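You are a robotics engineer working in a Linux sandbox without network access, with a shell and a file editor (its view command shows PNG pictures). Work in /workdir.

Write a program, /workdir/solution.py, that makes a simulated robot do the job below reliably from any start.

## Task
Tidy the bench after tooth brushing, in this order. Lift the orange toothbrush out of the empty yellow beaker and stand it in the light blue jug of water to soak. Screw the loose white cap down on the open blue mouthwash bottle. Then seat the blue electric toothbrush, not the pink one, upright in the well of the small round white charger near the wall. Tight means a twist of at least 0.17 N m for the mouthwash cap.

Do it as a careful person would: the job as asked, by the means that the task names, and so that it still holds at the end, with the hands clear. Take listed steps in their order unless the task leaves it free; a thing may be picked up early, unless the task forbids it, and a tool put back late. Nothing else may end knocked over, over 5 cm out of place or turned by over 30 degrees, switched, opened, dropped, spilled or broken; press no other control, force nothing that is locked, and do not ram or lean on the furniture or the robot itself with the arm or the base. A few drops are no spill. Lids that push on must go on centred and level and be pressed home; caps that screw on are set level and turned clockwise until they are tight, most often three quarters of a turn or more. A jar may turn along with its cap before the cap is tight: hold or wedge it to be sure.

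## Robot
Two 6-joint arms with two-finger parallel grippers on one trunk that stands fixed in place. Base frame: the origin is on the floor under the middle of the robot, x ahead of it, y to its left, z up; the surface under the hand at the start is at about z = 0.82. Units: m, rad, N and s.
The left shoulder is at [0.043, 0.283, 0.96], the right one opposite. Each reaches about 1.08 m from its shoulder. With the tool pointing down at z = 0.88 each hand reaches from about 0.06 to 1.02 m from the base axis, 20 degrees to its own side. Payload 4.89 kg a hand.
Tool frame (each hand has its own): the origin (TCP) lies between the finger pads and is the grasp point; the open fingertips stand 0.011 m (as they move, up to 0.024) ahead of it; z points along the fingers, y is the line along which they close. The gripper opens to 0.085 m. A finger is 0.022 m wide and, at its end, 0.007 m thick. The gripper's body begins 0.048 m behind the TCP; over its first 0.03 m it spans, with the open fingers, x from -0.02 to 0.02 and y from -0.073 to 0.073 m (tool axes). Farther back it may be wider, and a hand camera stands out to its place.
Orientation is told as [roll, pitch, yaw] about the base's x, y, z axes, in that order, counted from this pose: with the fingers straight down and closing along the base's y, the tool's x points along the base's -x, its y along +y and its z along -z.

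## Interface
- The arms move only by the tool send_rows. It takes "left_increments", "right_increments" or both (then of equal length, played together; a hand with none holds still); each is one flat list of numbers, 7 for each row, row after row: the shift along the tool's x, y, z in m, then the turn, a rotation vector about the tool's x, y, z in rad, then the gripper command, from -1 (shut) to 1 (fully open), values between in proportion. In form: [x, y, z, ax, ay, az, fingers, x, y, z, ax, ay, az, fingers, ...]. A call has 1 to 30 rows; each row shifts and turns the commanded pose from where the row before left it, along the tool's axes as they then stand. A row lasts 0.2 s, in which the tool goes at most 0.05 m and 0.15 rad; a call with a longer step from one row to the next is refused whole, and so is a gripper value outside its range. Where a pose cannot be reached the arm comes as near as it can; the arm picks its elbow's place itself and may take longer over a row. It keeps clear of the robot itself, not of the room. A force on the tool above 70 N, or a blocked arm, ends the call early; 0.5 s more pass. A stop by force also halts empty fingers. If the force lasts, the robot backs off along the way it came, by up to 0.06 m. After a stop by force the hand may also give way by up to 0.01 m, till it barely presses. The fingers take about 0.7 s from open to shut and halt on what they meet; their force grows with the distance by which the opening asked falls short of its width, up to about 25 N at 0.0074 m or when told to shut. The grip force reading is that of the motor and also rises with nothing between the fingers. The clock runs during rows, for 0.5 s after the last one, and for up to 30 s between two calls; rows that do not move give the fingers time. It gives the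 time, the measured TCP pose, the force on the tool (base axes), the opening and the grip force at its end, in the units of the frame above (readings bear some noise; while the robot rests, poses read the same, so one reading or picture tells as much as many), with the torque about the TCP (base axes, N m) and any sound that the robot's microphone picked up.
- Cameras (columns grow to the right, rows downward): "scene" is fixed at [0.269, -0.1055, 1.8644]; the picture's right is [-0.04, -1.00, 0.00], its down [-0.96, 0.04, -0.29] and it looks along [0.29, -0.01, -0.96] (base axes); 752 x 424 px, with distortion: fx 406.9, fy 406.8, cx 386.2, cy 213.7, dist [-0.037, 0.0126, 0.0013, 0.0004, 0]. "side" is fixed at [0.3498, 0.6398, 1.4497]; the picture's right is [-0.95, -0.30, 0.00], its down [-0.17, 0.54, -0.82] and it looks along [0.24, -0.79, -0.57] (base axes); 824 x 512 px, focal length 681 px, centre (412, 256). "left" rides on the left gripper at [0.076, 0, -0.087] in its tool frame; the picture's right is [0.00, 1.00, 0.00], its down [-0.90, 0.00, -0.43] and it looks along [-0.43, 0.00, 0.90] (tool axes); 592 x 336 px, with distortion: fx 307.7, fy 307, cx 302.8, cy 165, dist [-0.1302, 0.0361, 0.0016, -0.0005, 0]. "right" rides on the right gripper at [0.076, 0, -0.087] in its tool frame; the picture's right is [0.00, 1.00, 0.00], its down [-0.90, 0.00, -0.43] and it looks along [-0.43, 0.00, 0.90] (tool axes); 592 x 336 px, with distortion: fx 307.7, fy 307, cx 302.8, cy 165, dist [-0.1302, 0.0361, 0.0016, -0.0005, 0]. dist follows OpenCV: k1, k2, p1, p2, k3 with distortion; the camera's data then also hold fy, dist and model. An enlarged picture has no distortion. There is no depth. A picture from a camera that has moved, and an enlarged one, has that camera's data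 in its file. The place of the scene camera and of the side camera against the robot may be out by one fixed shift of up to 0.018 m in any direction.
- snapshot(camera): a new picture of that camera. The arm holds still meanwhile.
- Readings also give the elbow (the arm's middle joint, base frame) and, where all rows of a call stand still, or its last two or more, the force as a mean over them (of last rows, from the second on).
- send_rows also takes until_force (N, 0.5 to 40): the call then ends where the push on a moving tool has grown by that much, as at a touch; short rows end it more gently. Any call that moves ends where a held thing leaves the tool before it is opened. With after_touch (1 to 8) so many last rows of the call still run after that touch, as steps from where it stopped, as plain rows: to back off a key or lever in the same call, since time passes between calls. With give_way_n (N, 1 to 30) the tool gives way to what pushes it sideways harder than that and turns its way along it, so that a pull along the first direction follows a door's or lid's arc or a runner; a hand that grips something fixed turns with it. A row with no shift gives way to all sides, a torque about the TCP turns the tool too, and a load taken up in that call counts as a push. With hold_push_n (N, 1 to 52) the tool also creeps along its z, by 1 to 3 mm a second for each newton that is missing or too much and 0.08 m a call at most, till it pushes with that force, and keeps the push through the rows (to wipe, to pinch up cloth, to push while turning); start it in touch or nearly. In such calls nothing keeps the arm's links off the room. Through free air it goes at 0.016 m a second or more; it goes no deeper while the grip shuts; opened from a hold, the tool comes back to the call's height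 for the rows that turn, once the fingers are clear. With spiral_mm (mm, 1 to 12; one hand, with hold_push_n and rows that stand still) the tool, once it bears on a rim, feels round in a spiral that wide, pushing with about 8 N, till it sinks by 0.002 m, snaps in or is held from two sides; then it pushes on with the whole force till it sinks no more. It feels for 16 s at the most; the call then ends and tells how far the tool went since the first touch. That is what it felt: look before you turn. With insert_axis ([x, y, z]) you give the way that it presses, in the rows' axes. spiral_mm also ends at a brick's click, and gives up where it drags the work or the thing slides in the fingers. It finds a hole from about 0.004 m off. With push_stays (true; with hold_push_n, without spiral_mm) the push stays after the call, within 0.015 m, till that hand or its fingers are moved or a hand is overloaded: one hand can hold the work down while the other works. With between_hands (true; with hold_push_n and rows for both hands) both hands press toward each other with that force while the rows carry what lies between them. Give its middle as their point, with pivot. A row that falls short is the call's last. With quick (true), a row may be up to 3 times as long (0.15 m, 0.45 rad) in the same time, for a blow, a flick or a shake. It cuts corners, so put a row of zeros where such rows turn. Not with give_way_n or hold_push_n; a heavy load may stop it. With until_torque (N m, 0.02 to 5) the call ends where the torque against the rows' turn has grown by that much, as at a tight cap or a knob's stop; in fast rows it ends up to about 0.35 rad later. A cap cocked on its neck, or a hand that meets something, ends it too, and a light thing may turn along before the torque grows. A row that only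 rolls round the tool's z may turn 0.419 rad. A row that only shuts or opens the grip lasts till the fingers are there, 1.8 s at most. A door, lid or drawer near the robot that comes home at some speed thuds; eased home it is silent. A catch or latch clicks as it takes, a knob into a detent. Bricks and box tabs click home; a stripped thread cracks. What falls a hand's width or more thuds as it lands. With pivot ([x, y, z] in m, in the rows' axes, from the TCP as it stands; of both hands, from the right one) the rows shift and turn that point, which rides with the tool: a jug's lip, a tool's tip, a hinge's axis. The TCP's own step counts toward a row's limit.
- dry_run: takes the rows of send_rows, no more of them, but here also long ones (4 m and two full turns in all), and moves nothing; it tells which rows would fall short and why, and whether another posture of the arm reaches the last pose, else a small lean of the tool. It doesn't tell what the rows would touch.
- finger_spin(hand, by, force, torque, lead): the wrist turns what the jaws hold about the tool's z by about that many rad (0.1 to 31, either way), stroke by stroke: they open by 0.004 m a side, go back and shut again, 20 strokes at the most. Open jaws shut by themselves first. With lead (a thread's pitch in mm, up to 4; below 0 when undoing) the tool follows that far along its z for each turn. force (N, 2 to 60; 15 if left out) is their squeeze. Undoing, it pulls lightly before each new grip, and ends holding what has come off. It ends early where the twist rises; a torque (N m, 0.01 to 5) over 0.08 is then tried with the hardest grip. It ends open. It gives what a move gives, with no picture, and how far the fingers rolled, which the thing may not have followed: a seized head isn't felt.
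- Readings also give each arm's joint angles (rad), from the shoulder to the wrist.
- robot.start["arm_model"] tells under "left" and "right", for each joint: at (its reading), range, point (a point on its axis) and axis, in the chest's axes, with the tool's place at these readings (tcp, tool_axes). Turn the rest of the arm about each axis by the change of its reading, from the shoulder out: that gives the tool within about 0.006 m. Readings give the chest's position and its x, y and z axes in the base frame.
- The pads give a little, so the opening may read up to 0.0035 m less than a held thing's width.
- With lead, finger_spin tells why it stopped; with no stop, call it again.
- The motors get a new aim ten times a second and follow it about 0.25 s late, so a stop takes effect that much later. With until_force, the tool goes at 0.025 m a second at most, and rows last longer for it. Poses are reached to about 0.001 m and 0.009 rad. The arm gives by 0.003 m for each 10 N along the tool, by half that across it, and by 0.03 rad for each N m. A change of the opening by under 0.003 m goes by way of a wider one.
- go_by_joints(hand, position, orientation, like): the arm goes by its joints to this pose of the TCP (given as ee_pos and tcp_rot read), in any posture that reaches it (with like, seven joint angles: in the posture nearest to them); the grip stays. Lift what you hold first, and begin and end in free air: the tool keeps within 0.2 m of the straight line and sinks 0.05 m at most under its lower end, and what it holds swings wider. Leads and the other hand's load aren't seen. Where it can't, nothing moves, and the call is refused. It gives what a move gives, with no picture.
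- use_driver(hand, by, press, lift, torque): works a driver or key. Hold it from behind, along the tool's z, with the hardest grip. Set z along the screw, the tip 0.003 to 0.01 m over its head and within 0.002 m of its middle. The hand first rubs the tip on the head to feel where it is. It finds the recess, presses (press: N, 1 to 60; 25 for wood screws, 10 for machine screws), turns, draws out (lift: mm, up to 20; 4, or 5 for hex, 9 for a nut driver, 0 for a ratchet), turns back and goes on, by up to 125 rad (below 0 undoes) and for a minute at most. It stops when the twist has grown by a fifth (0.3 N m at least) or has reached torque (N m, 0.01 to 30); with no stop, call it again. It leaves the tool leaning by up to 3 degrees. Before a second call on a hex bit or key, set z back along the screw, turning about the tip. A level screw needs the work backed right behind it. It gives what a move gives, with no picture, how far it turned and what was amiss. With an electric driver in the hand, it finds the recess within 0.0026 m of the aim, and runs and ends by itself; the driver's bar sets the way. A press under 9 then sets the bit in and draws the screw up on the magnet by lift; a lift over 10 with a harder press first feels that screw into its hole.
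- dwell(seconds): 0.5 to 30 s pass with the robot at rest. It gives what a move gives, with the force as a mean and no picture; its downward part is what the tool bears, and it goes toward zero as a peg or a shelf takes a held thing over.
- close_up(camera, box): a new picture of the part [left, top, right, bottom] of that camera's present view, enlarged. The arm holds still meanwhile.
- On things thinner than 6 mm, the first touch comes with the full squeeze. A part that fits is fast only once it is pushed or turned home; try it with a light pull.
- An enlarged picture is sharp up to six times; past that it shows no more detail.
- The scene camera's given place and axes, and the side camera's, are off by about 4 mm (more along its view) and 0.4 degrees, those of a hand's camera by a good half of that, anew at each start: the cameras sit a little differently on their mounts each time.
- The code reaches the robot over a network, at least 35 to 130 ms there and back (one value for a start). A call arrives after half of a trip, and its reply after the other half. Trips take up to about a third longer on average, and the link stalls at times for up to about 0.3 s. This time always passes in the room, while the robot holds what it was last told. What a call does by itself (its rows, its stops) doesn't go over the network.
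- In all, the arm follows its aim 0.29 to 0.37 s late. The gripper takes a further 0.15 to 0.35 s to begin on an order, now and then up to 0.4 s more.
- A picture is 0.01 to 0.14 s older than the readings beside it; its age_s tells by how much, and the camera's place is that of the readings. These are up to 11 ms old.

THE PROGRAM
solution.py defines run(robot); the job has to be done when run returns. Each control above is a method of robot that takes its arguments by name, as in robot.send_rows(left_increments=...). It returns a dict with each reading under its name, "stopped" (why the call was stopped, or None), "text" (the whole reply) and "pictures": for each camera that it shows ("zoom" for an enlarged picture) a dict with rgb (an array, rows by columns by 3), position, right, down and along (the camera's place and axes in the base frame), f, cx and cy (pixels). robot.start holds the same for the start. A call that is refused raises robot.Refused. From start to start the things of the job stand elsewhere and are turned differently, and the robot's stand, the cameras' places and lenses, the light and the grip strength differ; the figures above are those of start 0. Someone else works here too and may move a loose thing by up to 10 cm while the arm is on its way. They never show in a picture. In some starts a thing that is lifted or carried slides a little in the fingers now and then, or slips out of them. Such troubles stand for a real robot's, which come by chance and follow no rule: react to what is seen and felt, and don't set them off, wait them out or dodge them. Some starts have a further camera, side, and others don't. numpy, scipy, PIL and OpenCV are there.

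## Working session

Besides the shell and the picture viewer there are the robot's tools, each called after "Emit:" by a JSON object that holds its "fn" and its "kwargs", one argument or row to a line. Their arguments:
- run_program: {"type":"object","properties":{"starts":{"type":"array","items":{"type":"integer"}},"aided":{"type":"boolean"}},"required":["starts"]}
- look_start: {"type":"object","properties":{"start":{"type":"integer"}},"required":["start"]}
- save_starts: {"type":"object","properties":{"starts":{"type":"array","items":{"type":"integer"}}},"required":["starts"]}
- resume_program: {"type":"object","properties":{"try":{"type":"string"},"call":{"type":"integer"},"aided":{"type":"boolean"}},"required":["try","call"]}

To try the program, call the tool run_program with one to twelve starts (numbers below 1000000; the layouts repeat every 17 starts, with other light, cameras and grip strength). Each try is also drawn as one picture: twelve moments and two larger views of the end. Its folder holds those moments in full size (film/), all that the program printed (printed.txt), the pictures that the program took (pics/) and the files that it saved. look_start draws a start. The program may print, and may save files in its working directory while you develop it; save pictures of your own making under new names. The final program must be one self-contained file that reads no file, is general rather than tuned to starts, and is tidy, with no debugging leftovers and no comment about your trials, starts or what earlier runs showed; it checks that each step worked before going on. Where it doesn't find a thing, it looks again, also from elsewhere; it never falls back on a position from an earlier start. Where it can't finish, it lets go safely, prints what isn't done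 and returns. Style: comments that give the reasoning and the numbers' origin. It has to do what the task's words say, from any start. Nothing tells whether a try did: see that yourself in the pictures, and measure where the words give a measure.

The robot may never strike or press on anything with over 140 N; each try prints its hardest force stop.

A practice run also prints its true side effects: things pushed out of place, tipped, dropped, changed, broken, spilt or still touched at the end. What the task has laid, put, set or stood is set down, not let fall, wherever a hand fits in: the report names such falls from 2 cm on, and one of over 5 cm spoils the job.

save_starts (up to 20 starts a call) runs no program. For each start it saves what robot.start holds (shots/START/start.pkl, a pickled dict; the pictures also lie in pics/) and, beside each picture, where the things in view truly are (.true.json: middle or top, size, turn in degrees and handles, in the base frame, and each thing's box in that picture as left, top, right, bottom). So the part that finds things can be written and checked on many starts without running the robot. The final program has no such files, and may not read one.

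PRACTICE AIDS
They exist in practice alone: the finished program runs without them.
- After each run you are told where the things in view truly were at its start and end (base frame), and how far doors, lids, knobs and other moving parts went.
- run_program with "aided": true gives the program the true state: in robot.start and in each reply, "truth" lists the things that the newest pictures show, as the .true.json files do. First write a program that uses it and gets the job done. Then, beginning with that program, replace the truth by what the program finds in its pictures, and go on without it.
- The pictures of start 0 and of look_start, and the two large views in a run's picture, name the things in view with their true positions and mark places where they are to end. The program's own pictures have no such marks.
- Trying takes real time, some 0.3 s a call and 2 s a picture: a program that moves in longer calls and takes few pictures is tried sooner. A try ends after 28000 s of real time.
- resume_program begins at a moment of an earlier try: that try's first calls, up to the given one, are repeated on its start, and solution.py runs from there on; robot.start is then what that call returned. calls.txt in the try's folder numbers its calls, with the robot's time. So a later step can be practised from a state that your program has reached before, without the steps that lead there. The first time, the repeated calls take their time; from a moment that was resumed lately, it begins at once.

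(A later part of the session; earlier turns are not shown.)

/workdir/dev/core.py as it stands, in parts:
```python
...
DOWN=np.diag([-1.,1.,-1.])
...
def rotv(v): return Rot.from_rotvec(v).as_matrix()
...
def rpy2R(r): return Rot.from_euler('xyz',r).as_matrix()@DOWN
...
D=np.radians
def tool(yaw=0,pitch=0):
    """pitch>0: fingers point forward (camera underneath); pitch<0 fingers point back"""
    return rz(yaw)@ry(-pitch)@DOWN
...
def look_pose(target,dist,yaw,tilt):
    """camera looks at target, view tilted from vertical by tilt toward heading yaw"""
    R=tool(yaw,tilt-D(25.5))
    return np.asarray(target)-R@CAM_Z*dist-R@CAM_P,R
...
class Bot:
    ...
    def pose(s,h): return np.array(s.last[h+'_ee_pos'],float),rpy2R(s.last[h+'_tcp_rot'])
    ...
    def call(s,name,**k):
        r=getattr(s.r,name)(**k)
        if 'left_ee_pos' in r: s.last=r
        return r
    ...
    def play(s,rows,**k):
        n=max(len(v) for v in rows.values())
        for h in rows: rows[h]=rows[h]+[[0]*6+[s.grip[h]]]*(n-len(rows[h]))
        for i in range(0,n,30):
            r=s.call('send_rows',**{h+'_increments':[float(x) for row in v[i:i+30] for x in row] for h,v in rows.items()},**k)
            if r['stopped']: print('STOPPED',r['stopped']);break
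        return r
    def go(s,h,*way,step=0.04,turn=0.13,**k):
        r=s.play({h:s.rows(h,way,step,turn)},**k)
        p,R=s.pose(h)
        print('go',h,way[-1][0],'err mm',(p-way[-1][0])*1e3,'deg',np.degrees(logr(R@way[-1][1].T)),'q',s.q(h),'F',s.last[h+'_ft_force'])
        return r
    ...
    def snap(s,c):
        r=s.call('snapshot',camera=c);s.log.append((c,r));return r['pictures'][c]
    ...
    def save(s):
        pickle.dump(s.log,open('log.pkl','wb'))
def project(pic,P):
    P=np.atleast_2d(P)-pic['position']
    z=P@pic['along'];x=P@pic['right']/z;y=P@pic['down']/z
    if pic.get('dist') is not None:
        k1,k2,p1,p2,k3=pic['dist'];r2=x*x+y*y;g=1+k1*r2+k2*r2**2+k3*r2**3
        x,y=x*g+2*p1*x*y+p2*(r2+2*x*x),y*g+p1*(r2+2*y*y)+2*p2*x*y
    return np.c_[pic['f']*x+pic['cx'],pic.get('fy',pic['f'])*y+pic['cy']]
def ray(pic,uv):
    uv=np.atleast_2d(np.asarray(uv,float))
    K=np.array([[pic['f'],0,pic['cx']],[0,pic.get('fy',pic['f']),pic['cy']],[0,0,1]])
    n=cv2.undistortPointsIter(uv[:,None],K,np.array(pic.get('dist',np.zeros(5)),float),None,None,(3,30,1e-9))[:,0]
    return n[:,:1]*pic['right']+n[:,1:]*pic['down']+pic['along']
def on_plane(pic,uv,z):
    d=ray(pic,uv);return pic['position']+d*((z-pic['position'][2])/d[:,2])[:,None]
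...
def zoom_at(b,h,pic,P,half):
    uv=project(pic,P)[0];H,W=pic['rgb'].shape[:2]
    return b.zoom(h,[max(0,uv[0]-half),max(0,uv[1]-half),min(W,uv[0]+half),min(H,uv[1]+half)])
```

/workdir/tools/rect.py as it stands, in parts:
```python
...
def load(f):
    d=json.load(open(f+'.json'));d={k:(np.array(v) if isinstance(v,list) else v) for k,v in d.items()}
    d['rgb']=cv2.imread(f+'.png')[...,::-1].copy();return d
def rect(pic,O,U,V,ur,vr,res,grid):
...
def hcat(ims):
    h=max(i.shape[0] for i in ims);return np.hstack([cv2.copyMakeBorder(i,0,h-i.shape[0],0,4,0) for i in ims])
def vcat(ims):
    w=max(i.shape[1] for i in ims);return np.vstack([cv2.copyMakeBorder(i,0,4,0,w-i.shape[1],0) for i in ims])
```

Emit:
{"fn": "run_program", "kwargs": {
  "starts": [9]
}}

```text
start 9: the program ran to its end; ended at 34 s after 35 calls; force stops 0; side effects: none; picture: runs/004_start9/film.png
truly, at the start (base frame, m): toothbrush middle [0.5, -0.072, 0.918], turned -90.0 degrees; jug top [0.477, -0.501, 0.824], turned -43.0 degrees; mouthwash bottle middle [0.46, 0.249, 0.874], turned 67.0 degrees; electric toothbrush middle [0.77, 0.2, 0.941], turned -90.0 degrees; toothbrush charger well top [0.925, 0.175, 0.834], turned -90.0 degrees; mouthwash cap middle [0.655, 0.22, 0.982], turned -90.0 degrees; mouthwash bottle middle [0.655, 0.22, 0.904], turned -90.0 degrees; hand soap pump middle [0.654, 0.1, 0.975], slid to -0.0 (shut 0.0, open 0.012); beaker middle [0.5, -0.07, 0.865], turned -90.0 degrees; toothbrush key middle [0.753, 0.2, 0.92], slid to -0.0 (shut 0.0, open 0.003); hand soap bottle middle [0.665, 0.1, 0.886], turned -90.0 degrees; nail polish cap middle [0.65, -0.05, 0.858], turned -90.0 degrees; electric toothbrush middle [0.77, 0.135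, 0.941], turned -90.0 degrees; mouthwash cap middle [0.47, 0.08, 0.829], turned -90.0 degrees; nail polish bottle middle [0.65, -0.05, 0.837], turned -90.0 degrees; folded glasses middle [0.65, 0.57, 0.841], turned -85.0 degrees
truly, at the end (base frame, m): toothbrush middle [0.5, -0.072, 0.918], turned -90.0 degrees; mouthwash bottle middle [0.46, 0.249, 0.874], turned 67.0 degrees; electric toothbrush middle [0.77, 0.2, 0.941], turned -90.0 degrees; toothbrush charger well top [0.925, 0.175, 0.834], turned -90.0 degrees; hand soap pump middle [0.654, 0.1, 0.975], slid to -0.0 (shut 0.0, open 0.012); mouthwash cap middle [0.655, 0.22, 0.982], turned -90.0 degrees; mouthwash cap middle [0.47, 0.08, 0.829], turned -90.0 degrees; mouthwash bottle middle [0.655, 0.22, 0.904], turned -90.0 degrees; hand soap bottle middle [0.665, 0.1, 0.886], turned -90.0 degrees; beaker middle [0.5, -0.07, 0.865], turned -90.0 degrees; toothbrush key middle [0.753, 0.2, 0.92], slid to -0.0 (shut 0.0, open 0.003); nail polish cap middle [0.65, -0.05, 0.858], turned -90.0 degrees; electric toothbrush middle [0.77, 0.135, 0.941], turned -90.0 degrees; nail polish bottle middle [0.65, -0.05, 0.837], turned -90.0 degrees; gel nail tip middle [0.74, 0.043, 0.849], turned -90.0 degrees; gel nail tip middle [0.74, 0.024, 0.849], turned -90.0 degrees
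truly, parts that move: hand soap pump slides from 0 (shut) to 12 (open) mm: -0 at the start, -0 to -0 on the way, -0 at the end; toothbrush key slides from 0 (shut) to 3 (open) mm: -0 at the start, -0 to -0 on the way, -0 at the end
1 [0.4948 0.369  1.1182] [-0.004, -0.004, 0.0] 1.2
-1 [0.5548 0.3111 1.1188] [0.002, 0.003, 0.0] 2.3
0 [0.5547 0.3113 1.1189] [0.0, 0.0, 0.0] 3.4
1 [0.4969 0.3702 1.1188] [-0.004, -0.002, 0.0] 4.6
-1 [0.5566 0.3095 1.1184] [0.003, 0.004, 0.0] 5.7
0 [0.5566 0.3096 1.1184] [0.0, 0.0, 0.0] 6.8
1 [0.4966 0.3702 1.1183] [-0.004, -0.004, 0.0] 8.0
-1 [0.557  0.308  1.1177] [0.003, 0.003, 0.0] 9.1
0 [0.5568 0.3083 1.1181] [0.0, 0.0, 0.0] 10.2
[0.5568 0.3083 1.118 ]
go left [0.5  0.12 1.1 ] err mm [-1.6  0.3 -0.6] deg [0.0573 0.     0.    ] q [0.346 0.058 1.621 1.679 1.573 0.346] F [0.0, 0.0, 0.8]
go right [ 0.5    -0.1188  1.1914] err mm [-0.2     0.5562  1.5341] deg [ 0.0154 -0.1233  0.0396] q [-0.117 -0.136  1.862  1.489  0.457 -1.836] F [0.7, -0.9, 0.1]
go left [0.5  0.12 1.1 ] err mm [ 1.   0.6 -0.3] deg [-0.0002  0.1146  0.2175] q [ 0.342  0.063  1.616  1.676  1.569 -1.225] F [0.1, -0.5, -0.7]
fingers left 0.06 -> 0.0604 0.0 F [-0.7, -0.1, 0.6] t 24.3
fingers left 0.04 -> 0.0405 0.1 F [0.7, 0.5, -0.3] t 25.8
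fingers left 0.03 -> 0.0304 0.0 F [-0.3, -0.9, -0.4] t 27.1
fingers left 0.012 -> 0.0127 0.1 F [-0.7, 0.1, 0.1] t 28.7
fingers left 0 -> 0.0 16.8 F [-0.2, 0.3, 0.2] t 30.3
go left [0.5  0.12 1.1 ] err mm [ 0.8 -0.2  0. ] deg [ 0.      0.     -0.2292] q [0.344 0.061 1.616 1.679 1.571 0.34 ] F [-0.5, 0.3, -0.2]
```

```bash
cd /workdir; cat > /tmp/a.py <<'E'
import sys;sys.path.insert(0,'tools')
from rect import *
import pickle
log=pickle.load(open('runs/004_start9/log.pkl','rb'))
ims=[]
for k in (1,3,5,7,9,11,15):
    c,r=log[k];pic=r['pictures']['zoom'];R=rpy2R(r['left_tcp_rot']);p=np.array(r['left_ee_pos'])
    if k in (1,15): ims.append(rect(pic,p,R[:,0],-R[:,2],(-.07,.11),(-.04,.2),.0005,.01*2))
    else: ims.append(rect(pic,p,R[:,1],-R[:,2],(-.09,.09),(-.04,.2),.0005,.01*2))
    print(pic['position']-p,r['left_width'])
cv2.imwrite('out/a.png',np.clip(255*(vcat([hcat(ims[:4]),hcat(ims[4:])])/255.)**0.55,0,255).astype(np.uint8))
E
python3 /tmp/a.py
```

```text
Traceback (most recent call last):
  File "/tmp/a.py", line 7, in <module>
    c,r=log[k];pic=r['pictures']['zoom'];R=rpy2R(r['left_tcp_rot']);p=np.array(r['left_ee_pos'])
                                                 ~^^^^^^^^^^^^^^^^
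KeyError: 'left_tcp_rot'
```

View /workdir/out/a.png

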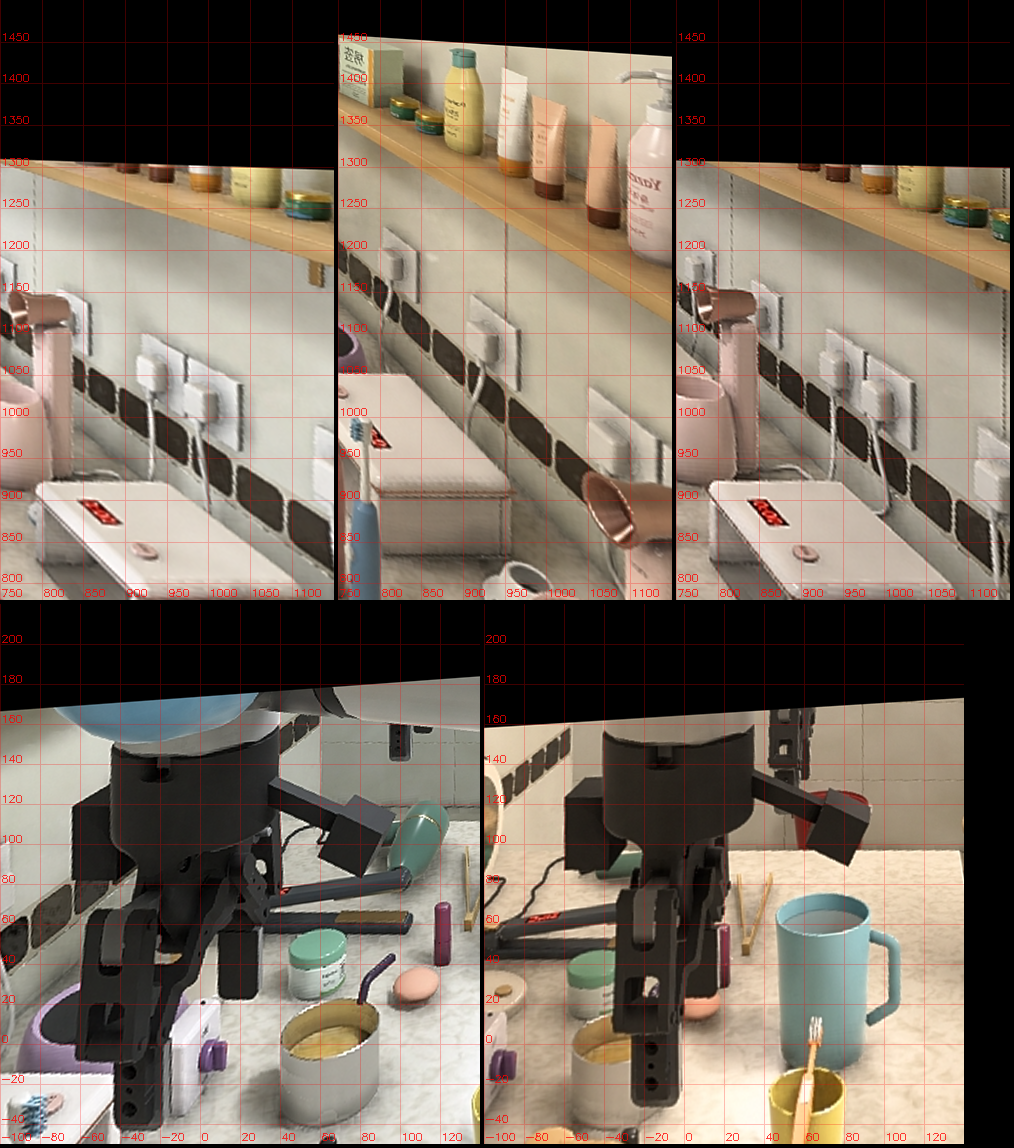

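```bash
cd /workdir; cat > /tmp/a.py <<'E'
import sys;sys.path.insert(0,'tools')
from rect import *
import pickle
log=pickle.load(open('runs/004_start9/log.pkl','rb'))
print(log[0][1].keys(),log[1][1].keys(),log[0][1]['text'],log[1][1]['text'])
ims=[]
for k in (1,3,5,7,9,11,15):
    c,r=log[k];pic=r['pictures']['zoom'];R=tool(0 if k in (1,15) else D(-90));p=np.array([.5,.12,1.1])
    if k in (1,15): ims.append(rect(pic,p,R[:,0],-R[:,2],(-.07,.11),(-.04,.2),.0005,.01*2))
    else: ims.append(rect(pic,p,R[:,1],-R[:,2],(-.09,.09),(-.04,.2),.0005,.01*2))
print(pic['position']-p)
cv2.imwrite('out/a.png',np.clip(255*(vcat([hcat(ims[:4]),hcat(ims[4:])])/255.)**0.55,0,255).astype(np.uint8))
E
python3 /tmp/a.py
```

```text
dict_keys(['stopped', 'text', 'taken', 'pictures']) dict_keys(['stopped', 'text', '0.91 times; it has an f, cx and cy of its own', 'pictures']) taken 0.91 times; it has an f, cx and cy of its own
[-0.0004 -0.3495  0.0621]
```

View /workdir/out/a.png

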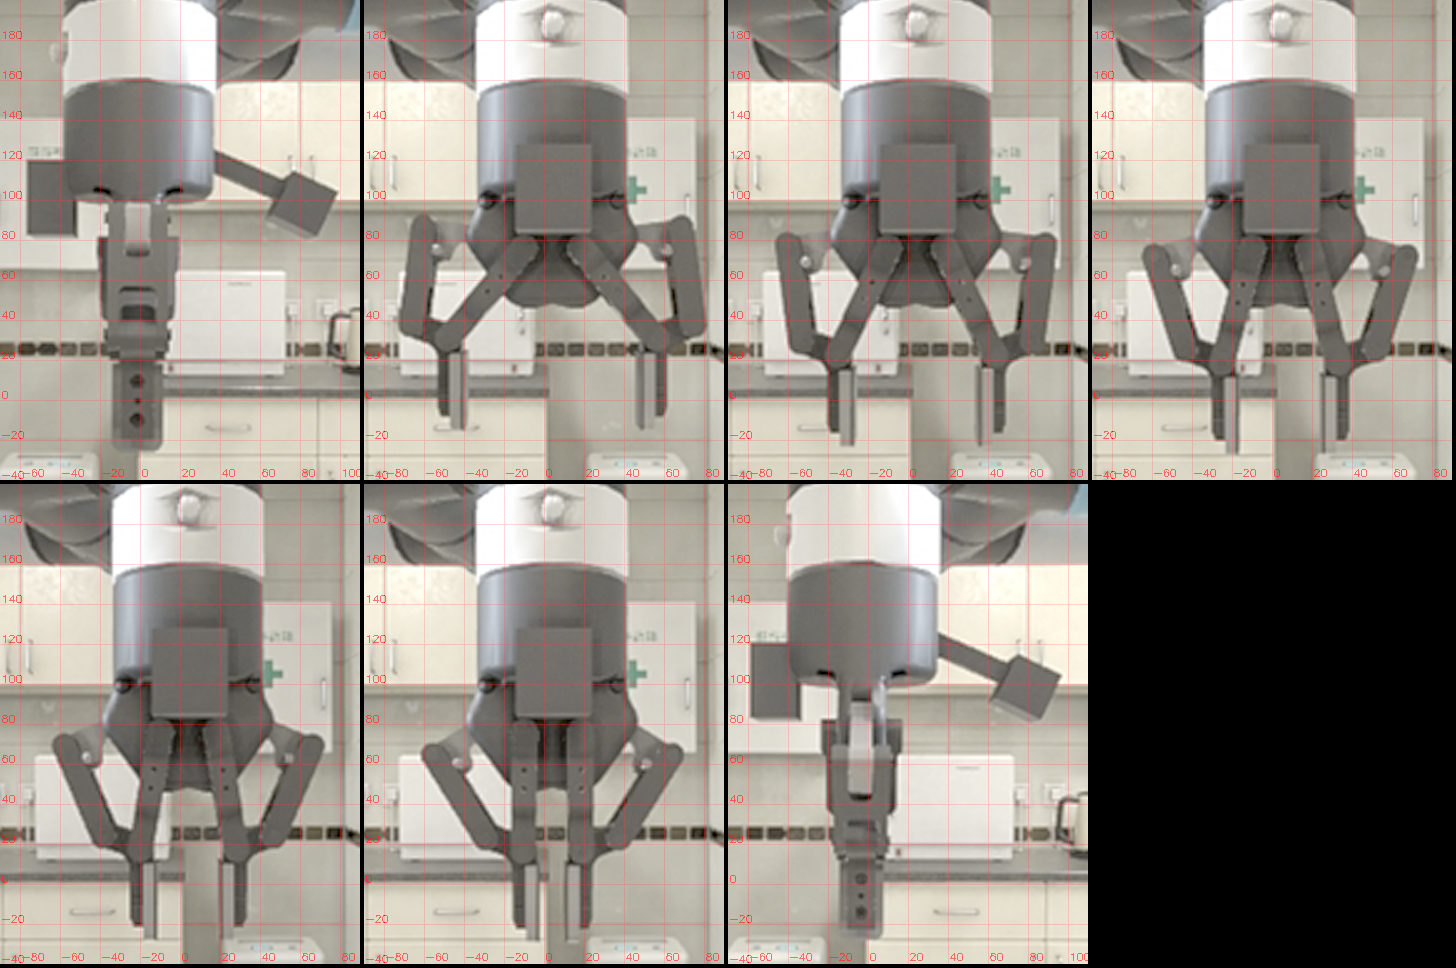

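```bash
cd /workdir
cat > dev/x3.py <<'E'
def run(robot):
    b=Bot(robot)
    L,Rr='left','right'
    T={t['name']+str(t.get('size',[0])[0]):t for t in robot.start['truth']}
    if abs(robot.start['left_ee_pos'][0]-0.5574)<1e-3:
        for d in (0.05,0.02,0.01,0.005,0.002,0.001):
            for s in (1,-1,1,-1):
                p,R=b.pose(L);r=b.play({L:[[s*d*.7,s*d*.7,0,0,0,0,1]]});p1=b.pose(L)[0];r1=r['left_tcp_rot']
                r=b.call('dwell',seconds=0.5)
                print(d,'err',(p1-p-DOWN@[s*d*.7,s*d*.7,0])*1e3,r1,'after dwell',(b.pose(L)[0]-p1)*1e3,r['left_tcp_rot'])
        for a in (0.1,0.01,-0.005,-0.005,-0.1):
            r=b.play({L:[[0,0,0,a,0,0,1]]});r1=r['left_tcp_rot'];r=b.play({L:[[0,0,0,0,0,0,1]]});print(a,r1,r['left_tcp_rot'])
    e=[t for t in robot.start['truth'] if t['name']=='toothbrush'][0]['centre']
    cap=np.array([e[0]-0.03,e[1]+0.152,0.838])
    for h,sg in ((Rr,-1),(L,1)):
        for yaw,y,d,tilt in ((0,0.3,0.5,0),(-70,0.25,0.42,15),(70,0.2,0.42,15),(0,0.2,0.42,30)):
            b.go(h,look_pose([0.48,sg*y,0.82],d,D(yaw),D(tilt)));b.snap(h)
        for yaw,d,tilt in ((0,0.25,20),(-90*sg,0.2,25),(90*sg,0.2,25)):
            b.go(h,look_pose(cap,0.3,D(yaw),D(tilt)),look_pose(cap,d,D(yaw),D(tilt)));zoom_at(b,h,b.snap(h),cap,60)
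            b.go(h,look_pose(cap,0.3,D(yaw),D(tilt)))
        b.go(h,(np.array([0.45,sg*0.45,1.2]),tool()))
    b.log.append(('cap',cap))
    b.save()
E
cat dev/core.py dev/x3.py | sed "s/        print('go',h/        0 and print('go',h/" > solution.py
```

```text
(no output)
```

Emit:
{"fn": "run_program", "kwargs": {
  "starts": [9,4],
  "aided": true
}}

```text
start 9: the program ran to its end; ended at 119 s after 100 calls; force stops 0; side effects: none; picture: runs/005_start9/film.png
truly, at the start (base frame, m): toothbrush middle [0.5, -0.072, 0.918], turned -90.0 degrees; jug top [0.477, -0.501, 0.824], turned -43.0 degrees; mouthwash bottle middle [0.46, 0.249, 0.874], turned 67.0 degrees; electric toothbrush middle [0.77, 0.2, 0.941], turned -90.0 degrees; toothbrush charger well top [0.925, 0.175, 0.834], turned -90.0 degrees; mouthwash cap middle [0.655, 0.22, 0.982], turned -90.0 degrees; mouthwash bottle middle [0.655, 0.22, 0.904], turned -90.0 degrees; hand soap pump middle [0.654, 0.1, 0.975], slid to -0.0 (shut 0.0, open 0.012); beaker middle [0.5, -0.07, 0.865], turned -90.0 degrees; toothbrush key middle [0.753, 0.2, 0.92], slid to -0.0 (shut 0.0, open 0.003); hand soap bottle middle [0.665, 0.1, 0.886], turned -90.0 degrees; nail polish cap middle [0.65, -0.05, 0.858], turned -90.0 degrees; electric toothbrush middle [0.77, 0.135, 0.941], turned -90.0 degrees; mouthwash cap middle [0.47, 0.08, 0.829], turned -90.0 degrees; nail polish bottle middle [0.65, -0.05, 0.837], turned -90.0 degrees; folded glasses middle [0.65, 0.57, 0.841], turned -85.0 degrees
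truly, at the end (base frame, m): toothbrush middle [0.5, -0.072, 0.918], turned -90.0 degrees; mouthwash bottle middle [0.46, 0.249, 0.874], turned 67.0 degrees; electric toothbrush middle [0.77, 0.2, 0.941], turned -90.0 degrees; toothbrush charger well top [0.925, 0.175, 0.834], turned -90.0 degrees; mouthwash cap middle [0.47, 0.08, 0.829], turned -90.0 degrees; hand soap pump middle [0.654, 0.1, 0.975], slid to -0.0 (shut 0.0, open 0.012); beaker middle [0.5, -0.07, 0.865], turned -90.0 degrees; mouthwash cap middle [0.655, 0.22, 0.982], turned -90.0 degrees; hand soap bottle middle [0.665, 0.1, 0.886], turned -90.0 degrees; nail polish cap middle [0.65, -0.05, 0.858], turned -90.0 degrees; mouthwash bottle middle [0.655, 0.22, 0.904], turned -90.0 degrees; nail polish bottle middle [0.65, -0.05, 0.837], turned -90.0 degrees; water jug middle [0.489, -0.512, 0.895], turned -43.0 degrees; gel nail tip middle [0.74, 0.043, 0.849], turned -90.0 degrees; gel nail tip middle [0.74, 0.024, 0.849], turned -90.0 degrees; gel nail tip middle [0.74, 0.005, 0.849], turned -90.0 degrees
truly, parts that move: hand soap pump slides from 0 (shut) to 12 (open) mm: -0 at the start, -0 to -0 on the way, -0 at the end; toothbrush key slides from 0 (shut) to 3 (open) mm: -0 at the start, -0 to -0 on the way, -0 at the end; steamer switch turns from -9 (shut) to 9 (open) degrees: -9 at the start, -9 to -9 on the way, -9 at the end; sprung arm of the tongs turns from 0 (shut) to 12 (open) degrees: 12 at the start, 12 to 12 on the way, 12 at the end
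0.05 err [-0.4 -0.9 -0.9] [-0.002, -0.001, 0.0] after dwell [0. 0. 0.] [0.0, 0.0, 0.0]
0.05 err [0.1 1.4 1.1] [0.002, 0.002, 0.0] after dwell [-0.2 -0.3  0. ] [0.0, 0.0, 0.0]
0.05 err [0.9 1.4 0.9] [-0.002, -0.001, 0.0] after dwell [-0.3 -0.5 -1. ] [0.0, 0.0, 0.0]
0.05 err [-1.  -1.2  0.9] [0.002, 0.002, 0.0] after dwell [0.5 0.  0.3] [0.0, 0.0, 0.0]
0.02 err [-0.9  0.4  0.5] [-0.002, -0.001, 0.0] after dwell [ 0.2 -0.2 -0.2] [0.0, 0.0, 0.0]
0.02 err [-0.2  0.1 -1.4] [0.002, 0.002, 0.0] after dwell [-0.1  0.1  0.2] [0.0, 0.0, 0.0]
0.02 err [ 0.4 -0.1  1.3] [-0.002, -0.001, 0.0] after dwell [ 0.  -0.1 -0.2] [0.0, 0.0, 0.0]
0.02 err [ 0.7 -0.  -1.2] [0.002, 0.002, 0.0] after dwell [-0.1  0.1  0.2] [0.0, 0.0, 0.0]
0.01 err [-0.  -0.1 -0.4] [0.0, 0.0, 0.0] after dwell [ 0.1 -0.1  0.1] [0.0, 0.0, 0.0]
0.01 err [0.  0.1 0.3] [0.0, 0.0, 0.0] after dwell [0.  0.1 0.2] [0.0, 0.0, 0.0]
0.01 err [ 0.5  0.  -0.3] [0.0, 0.0, 0.0] after dwell [ 0.1 -0.2  0. ] [0.0, 0.0, 0.0]
0.01 err [-0.3 -0.  -0.9] [0.0, 0.0, 0.0] after dwell [-0.1  0.   0.1] [0.0, 0.0, 0.0]
0.005 err [-0.   0.5 -0.1] [0.0, 0.0, 0.0] after dwell [ 0.2 -0.2  0. ] [0.0, 0.0, 0.0]
0.005 err [-0.9 -0.3  0.1] [0.0, 0.0, 0.0] after dwell [-0.1 -0.1  0.2] [0.0, 0.0, 0.0]
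0.005 err [0.7 0.2 0.2] [0.0, 0.0, 0.0] after dwell [ 0.1  0.  -0.2] [0.0, 0.0, 0.0]
0.005 err [-0.4  0.5 -0.3] [0.0, 0.0, 0.0] after dwell [-0.1  0.1  0.2] [0.0, 0.0, 0.0]
0.002 err [ 0.5 -1.2  0. ] [0.0, 0.0, 0.0] after dwell [ 0.1  0.  -0.1] [0.0, 0.0, 0.0]
0.002 err [-0.3  0.8  0.9] [0.0, 0.0, 0.0] after dwell [0. 0. 0.] [0.0, 0.0, 0.0]
0.002 err [-0.5 -0.3  0.3] [0.0, 0.0, 0.0] after dwell [ 0.   0.1 -0.1] [0.0, 0.0, 0.0]
0.002 err [ 0.3  0.6 -0.2] [0.0, 0.0, 0.0] after dwell [0.  0.  0.2] [0.0, 0.0, 0.0]
0.001 err [ 0.  -0.6  0. ] [0.0, 0.0, 0.0] after dwell [ 0.1  0.  -0.1] [0.0, 0.0, 0.0]
0.001 err [-0.3 -0.6 -0.9] [0.0, 0.0, 0.0] after dwell [-0.1 -0.1  0. ] [0.0, 0.0, 0.0]
0.001 err [0.5 0.7 0. ] [0.0, 0.0, 0.0] after dwell [ 0.   0.  -0.1] [0.0, 0.0, 0.0]
0.001 err [ 0.  -0.6  0.1] [0.0, 0.0, 0.0] after dwell [-0.1 -0.1  0.1] [0.0, 0.0, 0.0]
0.1 [-0.1, -0.004, 0.0] [-0.1, -0.004, 0.0]
0.01 [-0.107, 0.0, 0.0] [-0.107, 0.002, 0.0]
-0.005 [-0.107, 0.002, 0.0] [-0.107, 0.002, 0.0]
-0.005 [-0.1, -0.003, 0.0] [-0.1, -0.003, 0.0]
-0.1 [0.0, 0.002, 0.0] [0.002, 0.002, 0.0]

start 4: the program ran to its end; ended at 50 s after 42 calls; force stops 0; side effects: none; picture: runs/005_start4/film.png
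truly, at the start (base frame, m): toothbrush middle [0.5, -0.122, 0.918], turned -90.0 degrees; mouthwash bottle middle [0.511, 0.353, 0.874], turned -131.0 degrees; electric toothbrush middle [0.77, 0.15, 0.941], turned -90.0 degrees; toothbrush charger well top [0.859, 0.125, 0.834], turned -67.0 degrees; mouthwash cap middle [0.655, 0.17, 0.982], turned -90.0 degrees; hand soap pump middle [0.654, 0.05, 0.975], slid to -0.0 (shut 0.0, open 0.012); nail polish cap middle [0.65, -0.1, 0.858], turned -90.0 degrees; mouthwash bottle middle [0.655, 0.17, 0.904], turned -90.0 degrees; beaker middle [0.5, -0.12, 0.865], turned -90.0 degrees; toothbrush key middle [0.753, 0.15, 0.92], slid to -0.0 (shut 0.0, open 0.003); nail polish bottle middle [0.65, -0.1, 0.837], turned -90.0 degrees; gel nail tip middle [0.74, -0.083, 0.849], turned -90.0 degrees; wax pot middle [0.69, -0.272, 0.864], turned -110.0 degrees; hand soap bottle middle [0.665, 0.05, 0.886], turned -90.0 degrees; gel nail tip middle [0.74, -0.064, 0.849], turned -90.0 degrees; gel nail tip middle [0.74, -0.045, 0.849], turned -90.0 degrees
truly, at the end (base frame, m): toothbrush middle [0.5, -0.122, 0.918], turned -90.0 degrees; mouthwash bottle middle [0.511, 0.353, 0.874], turned -131.0 degrees; electric toothbrush middle [0.77, 0.15, 0.941], turned -90.0 degrees; toothbrush charger well top [0.859, 0.125, 0.834], turned -67.0 degrees; mouthwash cap middle [0.47, 0.03, 0.829], turned -90.0 degrees; hand soap pump middle [0.654, 0.05, 0.975], slid to -0.0 (shut 0.0, open 0.012); mouthwash cap middle [0.655, 0.17, 0.982], turned -90.0 degrees; beaker middle [0.5, -0.12, 0.865], turned -90.0 degrees; hand soap bottle middle [0.665, 0.05, 0.886], turned -90.0 degrees; mouthwash bottle middle [0.655, 0.17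, 0.904], turned -90.0 degrees; nail polish cap middle [0.65, -0.1, 0.858], turned -90.0 degrees; nail polish bottle middle [0.65, -0.1, 0.837], turned -90.0 degrees; gel nail tip middle [0.74, -0.007, 0.849], turned -90.0 degrees; gel nail tip middle [0.74, -0.026, 0.849], turned -90.0 degrees; electric toothbrush middle [0.77, 0.085, 0.941], turned -90.0 degrees; gel nail tip middle [0.74, -0.045, 0.849], turned -90.0 degrees
truly, parts that move: hand soap pump slides from 0 (shut) to 12 (open) mm: -0 at the start, -0 to -0 on the way, -0 at the end; toothbrush key slides from 0 (shut) to 3 (open) mm: -0 at the start, -0 to -0 on the way, -0 at the end; steamer switch turns from -9 (shut) to 9 (open) degrees: -9 at the start, -9 to -9 on the way, -9 at the end; steamer nozzle turns from 0 (shut) to 45 (open) degrees: -0 at the start, -0 to -0 on the way, -0 at the end; UV start key slides from 0 (shut) to 3 (open) mm: -0 at the start, -0 to -0 on the way, -0 at the end; middle bench drawer slides from 0 (shut) to 400 (open) mm: 0 at the start, 0 to 0 on the way, 0 at the end
```

```bash
cd /workdir; cat > /tmp/a.py <<'E'
import sys;sys.path.insert(0,'tools')
from rect import *
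import pickle,time
from scipy.optimize import least_squares
def axes(p): return np.c_[p['right'],p['down'],p['along']]
def corrected(p,x):
    A=axes(p);B=A@rotv(x[3:6]);return dict(p,position=p['position']+A@x[:3],right=B[:,0],down=B[:,1],along=B[:,2])
def ortho(p,xs,ys,z=0.82):
    X,Y=np.meshgrid(xs,ys,indexing='ij');m=project(p,np.c_[X.ravel(),Y.ravel(),np.full(X.size,z)]).reshape(*X.shape,2).astype(np.float32)
    g=cv2.cvtColor(p['rgb'],cv2.COLOR_RGB2GRAY).astype(np.float32)
    ok=(m[...,0]>2)&(m[...,0]<589)&(m[...,1]>2)&(m[...,1]<333)&((m[...,1]<195)|(abs(m[...,0]-300)<85))
    o=np.log(cv2.remap(g,m[...,0],m[...,1],cv2.INTER_CUBIC).clip(5))
    return cv2.GaussianBlur(o,(0,0),1.0)-cv2.GaussianBlur(o,(0,0),6),ok
def calib(pics):
    res=0.001;xs=np.arange(.25,.75,res);ys=np.arange(-.65,.65,res)
    O=[ortho(p,xs,ys) for p in pics];M=[];h=20;s=12
    for a in range(len(pics)):
      for b in range(a):
        m=[]
        for i in range(h+s,len(xs)-h-s,25):
          for j in range(h+s,len(ys)-h-s,25):
            if not(O[a][1][i-h:i+h,j-h:j+h].all() and O[b][1][i-h-s:i+h+s,j-h-s:j+h+s].all()): continue
            t=O[a][0][i-h:i+h,j-h:j+h]
            if np.abs(t).max()>0.12: continue
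            c=cv2.matchTemplate(O[b][0][i-h-s:i+h+s,j-h-s:j+h+s],t,cv2.TM_CCOEFF_NORMED)
            u,v=np.unravel_index(c.argmax(),c.shape)
            if c[u,v]<0.6 or min(u,v)==0 or max(u,v)==2*s: continue
            f=lambda l,m,r:0.5*(l-r)/(l-2*m+r)
            d=np.array([u-s+f(*c[u-1:u+2,v]),v-s+f(*c[u,v-1:v+2]),0])*res
            P=np.array([xs[i],ys[j],.82]);m.append((project(pics[a],P)[0],project(pics[b],P+d)[0]))
        if m: M.append((a,b,np.array(m)))
        print((a,b,len(m)),end='')
    def f(x):
        c=[corrected(p,x) for p in pics]
        return np.concatenate([(on_plane(c[a],m[:,0],.82+x[6])-on_plane(c[b],m[:,1],.82+x[6]))[:,:2].ravel()*1e3 for a,b,m in M]+[x[:3]/0.003*.3,x[3:6]/0.004*.3,x[6:]/0.003*.3])
    r=least_squares(f,np.zeros(7),loss='soft_l1',f_scale=0.3,x_scale=1e-3)
    print('\n before',np.median(abs(f(np.zeros(7)))),'after',np.median(abs(r.fun)),r.x*1e3)
    return r.x
def capfit(p,c):
    im=rect(p,c,[1,0,0],[0,1,0],(-.025,.025),(-.025,.025),.0002,1)
    g=cv2.GaussianBlur(im[...,0],(0,0),1).astype(float)
    a=np.linspace(0,2*np.pi,90,endpoint=False);r=np.arange(50,100,.25)
    from scipy.ndimage import map_coordinates
    v=map_coordinates(g,[125-np.outer(np.sin(a),r),125+np.outer(np.cos(a),r)],order=1)
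    k=np.argmin(v[:,6:]-v[:,:-6],1)+3;pts=np.c_[r[k]*np.cos(a),r[k]*np.sin(a)]*.2
    return least_squares(lambda x:np.hypot(*(pts-x[:2]).T)-x[2],[0,0,15],loss='cauchy',f_scale=.15).x
for s in (9,4):
    log=pickle.load(open(f'runs/005_start{s}/log.pkl','rb'));cap=log[-1][1]
    for h in ('right','left'):
        pics=[r['pictures'][h] for c,r in log if c==h and h in r['pictures']];zs=[r['pictures']['zoom'] for c,r in log if c==h and 'zoom' in r['pictures']]
        for sel in ([0,1,2,3],[0,1,2],[4,5,6],range(7)):
            t=time.time();x=calib([pics[i] for i in sel])
            print(' cap',[capfit(corrected(z,x),cap).round(1) for z in zs],round(time.time()-t,1))
        print('RAW cap',[capfit(z,cap).round(1) for z in zs])
E
python3 /tmp/a.py | cut -c1-260
```

```text
(1, 0, 104)(2, 0, 109)(2, 1, 101)(3, 0, 175)(3, 1, 102)(3, 2, 89)
 before 1.2933762361980738 after 0.13622587156875143 [ 1.4715  0.9194 -0.0365 -5.2789  2.9896  2.976   1.2311]
 cap [array([ 0.8,  0.3, 15.1]), array([-0.4,  1. , 14.9]), array([-0.7, -0.7, 14.9])] 1.6
(1, 0, 104)(2, 0, 109)(2, 1, 101)
 before 5.022790347922523 after 0.10856703681977331 [ 1.1792  1.3028 -1.4226 -5.5877  4.1413 -3.4286  3.5513]
 cap [array([ 1.4,  0.3, 15.1]), array([-0.4,  1.5, 15. ]), array([-0.8, -1.2, 15. ])] 0.8
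(1, 0, 29)(2, 0, 24)(2, 1, 14)
 before 2.8465567592461105 after 0.08731809303019755 [ 1.7046 -0.6528  3.7309 -5.2278  3.6508 -5.5733 -1.5658]
 cap [array([-0.7,  0.7, 14.7]), array([-0.7, -0.7, 14.5]), array([-0.3,  1. , 14.6])] 0.5
(1, 0, 104)(2, 0, 109)(2, 1, 101)(3, 0, 175)(3, 1, 102)(3, 2, 89)(4, 0, 51)(4, 1, 10)(4, 2, 7)(4, 3, 51)(5, 0, 26)(5, 1, 0)(5, 2, 2)(5, 3, 22)(5, 4, 29)(6, 0, 13)(6, 1, 0)(6, 2, 0)(6, 3, 19)(6, 4, 24)(6, 5, 14)
 before 1.5555903129641224 after 0.2167431340520387 [ 2.15    0.2662  1.3548 -6.621   1.53    0.6798  1.3555]
 cap [array([ 0.5,  0.6, 15. ]), array([-0.8,  0.6, 14.8]), array([-0.3, -0.3, 14.8])] 2.1
RAW cap [array([-1.5, -1.9, 15. ]), array([ 1.7, -1.2, 14.8]), array([-2.8,  1.4, 14.8])]
(1, 0, 107)(2, 0, 92)(2, 1, 101)(3, 0, 169)(3, 1, 81)(3, 2, 78)
 before 2.704496698846315 after 0.18612252042482513 [ 0.4427  1.4115 -0.2396 -4.4585  0.1405 -4.6042  0.7043]
 cap [array([ 0.7,  0. , 14.8]), array([ 0.3, -0.9, 14.7]), array([-0.9, -0.3, 14.6])] 1.3
(1, 0, 107)(2, 0, 92)(2, 1, 101)
 before 3.1013264712189126 after 0.09288935339901716 [-0.3108  1.9161 -1.6088 -3.5066  1.7214 -9.1769  1.4123]
 cap [array([ 1. , -0.4, 14.8]), array([-0.1, -1.2, 14.8]), array([-0.7,  0.2, 14.7])] 0.9
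(1, 0, 29)(2, 0, 30)(2, 1, 17)
 before 2.17445384172843 after 0.1552692528088151 [ 0.0161  0.0257  1.1596 -4.2525  1.0151 -0.2577 -2.2305]
 cap [array([-0.7, -0.2, 14.6]), array([ 0.1,  0.6, 14.5]), array([ 0.3, -0.9, 14.5])] 0.6
(1, 0, 107)(2, 0, 92)(2, 1, 101)(3, 0, 169)(3, 1, 81)(3, 2, 78)(4, 0, 64)(4, 1, 42)(4, 2, 59)(4, 3, 77)(5, 0, 25)(5, 1, 23)(5, 2, 29)(5, 3, 34)(5, 4, 29)(6, 0, 73)(6, 1, 39)(6, 2, 57)(6, 3, 63)(6, 4, 30)(6, 5, 17)
 before 2.2564070109863943 after 0.16782796320292948 [ 0.225   1.0986 -1.4116 -5.1168  0.6106 -2.1489  1.0552]
 cap [array([ 0.6, -0.1, 14.8]), array([ 0.2, -0.7, 14.8]), array([-0.5, -0.4, 14.7])] 3.1
RAW cap [array([-1.9, -0.5, 14.7]), array([-0.1,  1.6, 14.6]), array([ 1.8, -1.2, 14.5])]
(1, 0, 87)(2, 0, 108)(2, 1, 95)(3, 0, 146)(3, 1, 76)(3, 2, 80)
 before 0.7419694913659569 after 0.13421170551281003 [-0.6548 -0.1652 -3.6119 -2.7798  1.669   3.4993  1.0411]
 cap [array([ 0.2,  1.3, 14.8]), array([-0.8,  1. , 14.7]), array([-0.1, -0. , 14.6])] 1.6
(1, 0, 87)(2, 0, 108)(2, 1, 95)
 before 1.0407591331706434 after 0.08785271118478949 [-0.8785  0.4869 -4.391  -1.5324  2.0301  4.8052  1.6091]
 cap [array([ 0.6,  1.2, 14.8]), array([-0.6,  1.4, 14.8]), array([-0.3, -0.1, 14.6])] 0.9
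(1, 0, 32)(2, 0, 42)(2, 1, 19)
 before 0.35327005726792926 after 0.1206625213335602 [-0.8585  0.0586 -0.8341 -0.6969  1.8352  0.6734  0.255 ]
 cap [array([-0.1,  1.1, 14.6]), array([-0.6,  0.8, 14.5]), array([-0.3,  0.4, 14.5])] 0.6
(1, 0, 87)(2, 0, 108)(2, 1, 95)(3, 0, 146)(3, 1, 76)(3, 2, 80)(4, 0, 64)(4, 1, 23)(4, 2, 25)(4, 3, 64)(5, 0, 29)(5, 1, 2)(5, 2, 9)(5, 3, 28)(5, 4, 32)(6, 0, 49)(6, 1, 16)(6, 2, 17)(6, 3, 39)(6, 4, 42)(6, 5, 19)
 before 0.9665717431447396 after 0.23200965569913912 [-0.5973  0.3639 -3.8318 -1.8236  1.1681  3.0182  1.4078]
 cap [array([ 0.5,  1.3, 14.8]), array([-0.7,  1.3, 14.8]), array([-0.3, -0.1, 14.6])] 2.7
RAW cap [array([-0.4,  1.5, 14.5]), array([-1.1,  0.5, 14.4]), array([-0. ,  0.3, 14.4])]
(1, 0, 112)(2, 0, 79)(2, 1, 95)(3, 0, 174)(3, 1, 100)(3, 2, 78)
 before 1.524040927617487 after 0.14615476847373854 [ 1.4739 -0.3647  5.491   0.4633  0.3321 -1.3528  1.0449]
 cap [array([ 0.1,  0.7, 14.7]), array([-0.1,  0.8, 14.7]), array([-0.1,  0.8, 14.7])] 1.3
(1, 0, 112)(2, 0, 79)(2, 1, 95)
 before 1.879157449363844 after 0.11079446695960726 [1.3584 0.0882 4.3857 0.8687 0.6913 2.6184 2.1074]
 cap [array([ 0.1,  0.5, 14.8]), array([-0.1,  0.5, 14.8]), array([-0.1,  0.6, 14.8])] 0.9
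(1, 0, 164)(2, 0, 164)(2, 1, 162)
 before 0.0929750289027087 after 0.06870738125658304 [ 8.4496 -3.4024 19.4524  7.5233  0.9376  1.8402 13.8041]
 cap [array([-0.4, -0.1, 14.9]), array([ 2.1, -1. , 15. ]), array([ 2.1, -0. , 14.5])] 1.1
(1, 0, 112)(2, 0, 79)(2, 1, 95)(3, 0, 174)(3, 1, 100)(3, 2, 78)(4, 0, 100)(4, 1, 88)(4, 2, 55)(4, 3, 149)(5, 0, 99)(5, 1, 89)(5, 2, 56)(5, 3, 152)(5, 4, 164)(6, 0, 99)(6, 1, 89)(6, 2, 56)(6, 3, 152)(6, 4, 164)(6, 5, 162)
 before 0.7467956872393572 after 0.1399734974287803 [ 2.0126 -0.3718  4.8268  0.3648 -0.8185 -0.4677  1.1537]
 cap [array([ 0.1,  0.7, 14.8]), array([-0.1,  0.8, 14.8]), array([-0.2,  0.8, 14.8])] 3.2
RAW cap [array([ 0.7, -2.2, 15. ]), array([ 0.4, -2.1, 15. ]), array([ 0.4, -2.1, 15. ])]
```

```bash
cd /workdir; cat runs/005_start4/printed.txt | head; cat > /tmp/b.py <<'E'
import sys;sys.path.insert(0,'tools')
from rect import *
import pickle
for s in (4,9):
  log=pickle.load(open(f'runs/005_start{s}/log.pkl','rb'))
  prev=None
  for c,r in log[:-1]:
    k,p=list(r['pictures'].items())[0]
    if k=='zoom':
        H,W=p['rgb'].shape[:2];uu,vv=np.meshgrid(np.arange(W),np.arange(H))
        q=dict(p,**{a:prev[a] for a in('position','right','down','along')})
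        m=project(prev,q['position']+ray(q,np.c_[uu.ravel(),vv.ravel()])).reshape(H,W,2).astype(np.float32)
        a=cv2.remap(cv2.cvtColor(prev['rgb'],7),m[...,0],m[...,1],cv2.INTER_CUBIC).astype(np.float32);b=cv2.cvtColor(p['rgb'],7).astype(np.float32)
        w=cv2.findTransformECC(a,b,np.eye(2,3,dtype=np.float32),cv2.MOTION_TRANSLATION)[1]
        print('   zoom',round(p['f']/307.7,2),'shift in zoom px',w[:,2])
    elif s==4: print(c,p['position'],p['along'])
    prev=p
E
python3 /tmp/b.py; tail -22 runs/005_start4/calls.txt | tr '\n' ';'
```

```text
right [ 0.4813 -0.2999  1.3195] [ 0.0039  0.0017 -1.    ]
right [ 0.4399 -0.148   1.2268] [ 0.0829 -0.2456 -0.9658]
right [ 0.4425 -0.3012  1.2264] [ 0.0903  0.248  -0.9646]
right [ 0.2708 -0.1986  1.1832] [ 0.5016  0.0037 -0.8651]
right [0.3838 0.0299 1.0738] [ 0.34   -0.0027 -0.9404]
   zoom 2.75 shift in zoom px [ 0.789 -0.009]
right [ 0.4697 -0.0536  1.0192] [-0.005   0.4246 -0.9054]
   zoom 2.75 shift in zoom px [ 1.049  -0.0136]
right [0.5316 0.0886 1.1115] [-0.3556 -0.2217 -0.908 ]
   zoom 2.72 shift in zoom px [0.6613 1.3162]
left [0.479  0.2977 1.3197] [ 0.0032  0.0025 -1.    ]
left [0.4414 0.3535 1.2265] [ 0.0828 -0.2395 -0.9674]
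left [0.4381 0.1059 1.2268] [ 0.1098  0.2373 -0.9652]
left [0.2713 0.1998 1.1841] [ 0.4986 -0.0029 -0.8668]
left [0.3243 0.1049 1.1482] [ 0.4137 -0.0019 -0.9103]
   zoom 2.71 shift in zoom px [1.3389 0.5404]
left [0.3248 0.105  1.1482] [ 0.4149 -0.007  -0.9099]
   zoom 2.71 shift in zoom px [0.91   0.5185]
left [0.3247 0.105  1.1481] [ 0.4149 -0.007  -0.9098]
   zoom 2.71 shift in zoom px [0.7828 0.4787]
   zoom 2.75 shift in zoom px [0.5943 0.5016]
   zoom 2.75 shift in zoom px [ 1.3746 -0.4516]
   zoom 2.75 shift in zoom px [ 0.4601 -0.2195]
   zoom 2.75 shift in zoom px [0.8269 0.1298]
   zoom 2.75 shift in zoom px [ 0.689  -0.3514]
   zoom 2.72 shift in zoom px [0.9746 0.7071]
21 28.3 s send_rows;22 29.8 s send_rows;23 29.9 s snapshot;24 32.6 s send_rows;25 32.7 s snapshot;26 37.3 s send_rows;27 37.4 s snapshot;28 39.9 s send_rows;29 40.0 s snapshot;30 41.6 s send_rows;31 41.7 s snapshot;32 41.8 s close_up;33 42.7 s send_rows;34 43.7 s send_rows;35 43.8 s snapshot;36 43.9 s close_up;37 44.8 s send_rows;38 45.8 s send_rows;39 45.8 s snapshot;40 46.0 s close_up;41 47.0 s send_rows;42 49.7 s send_rows;
```

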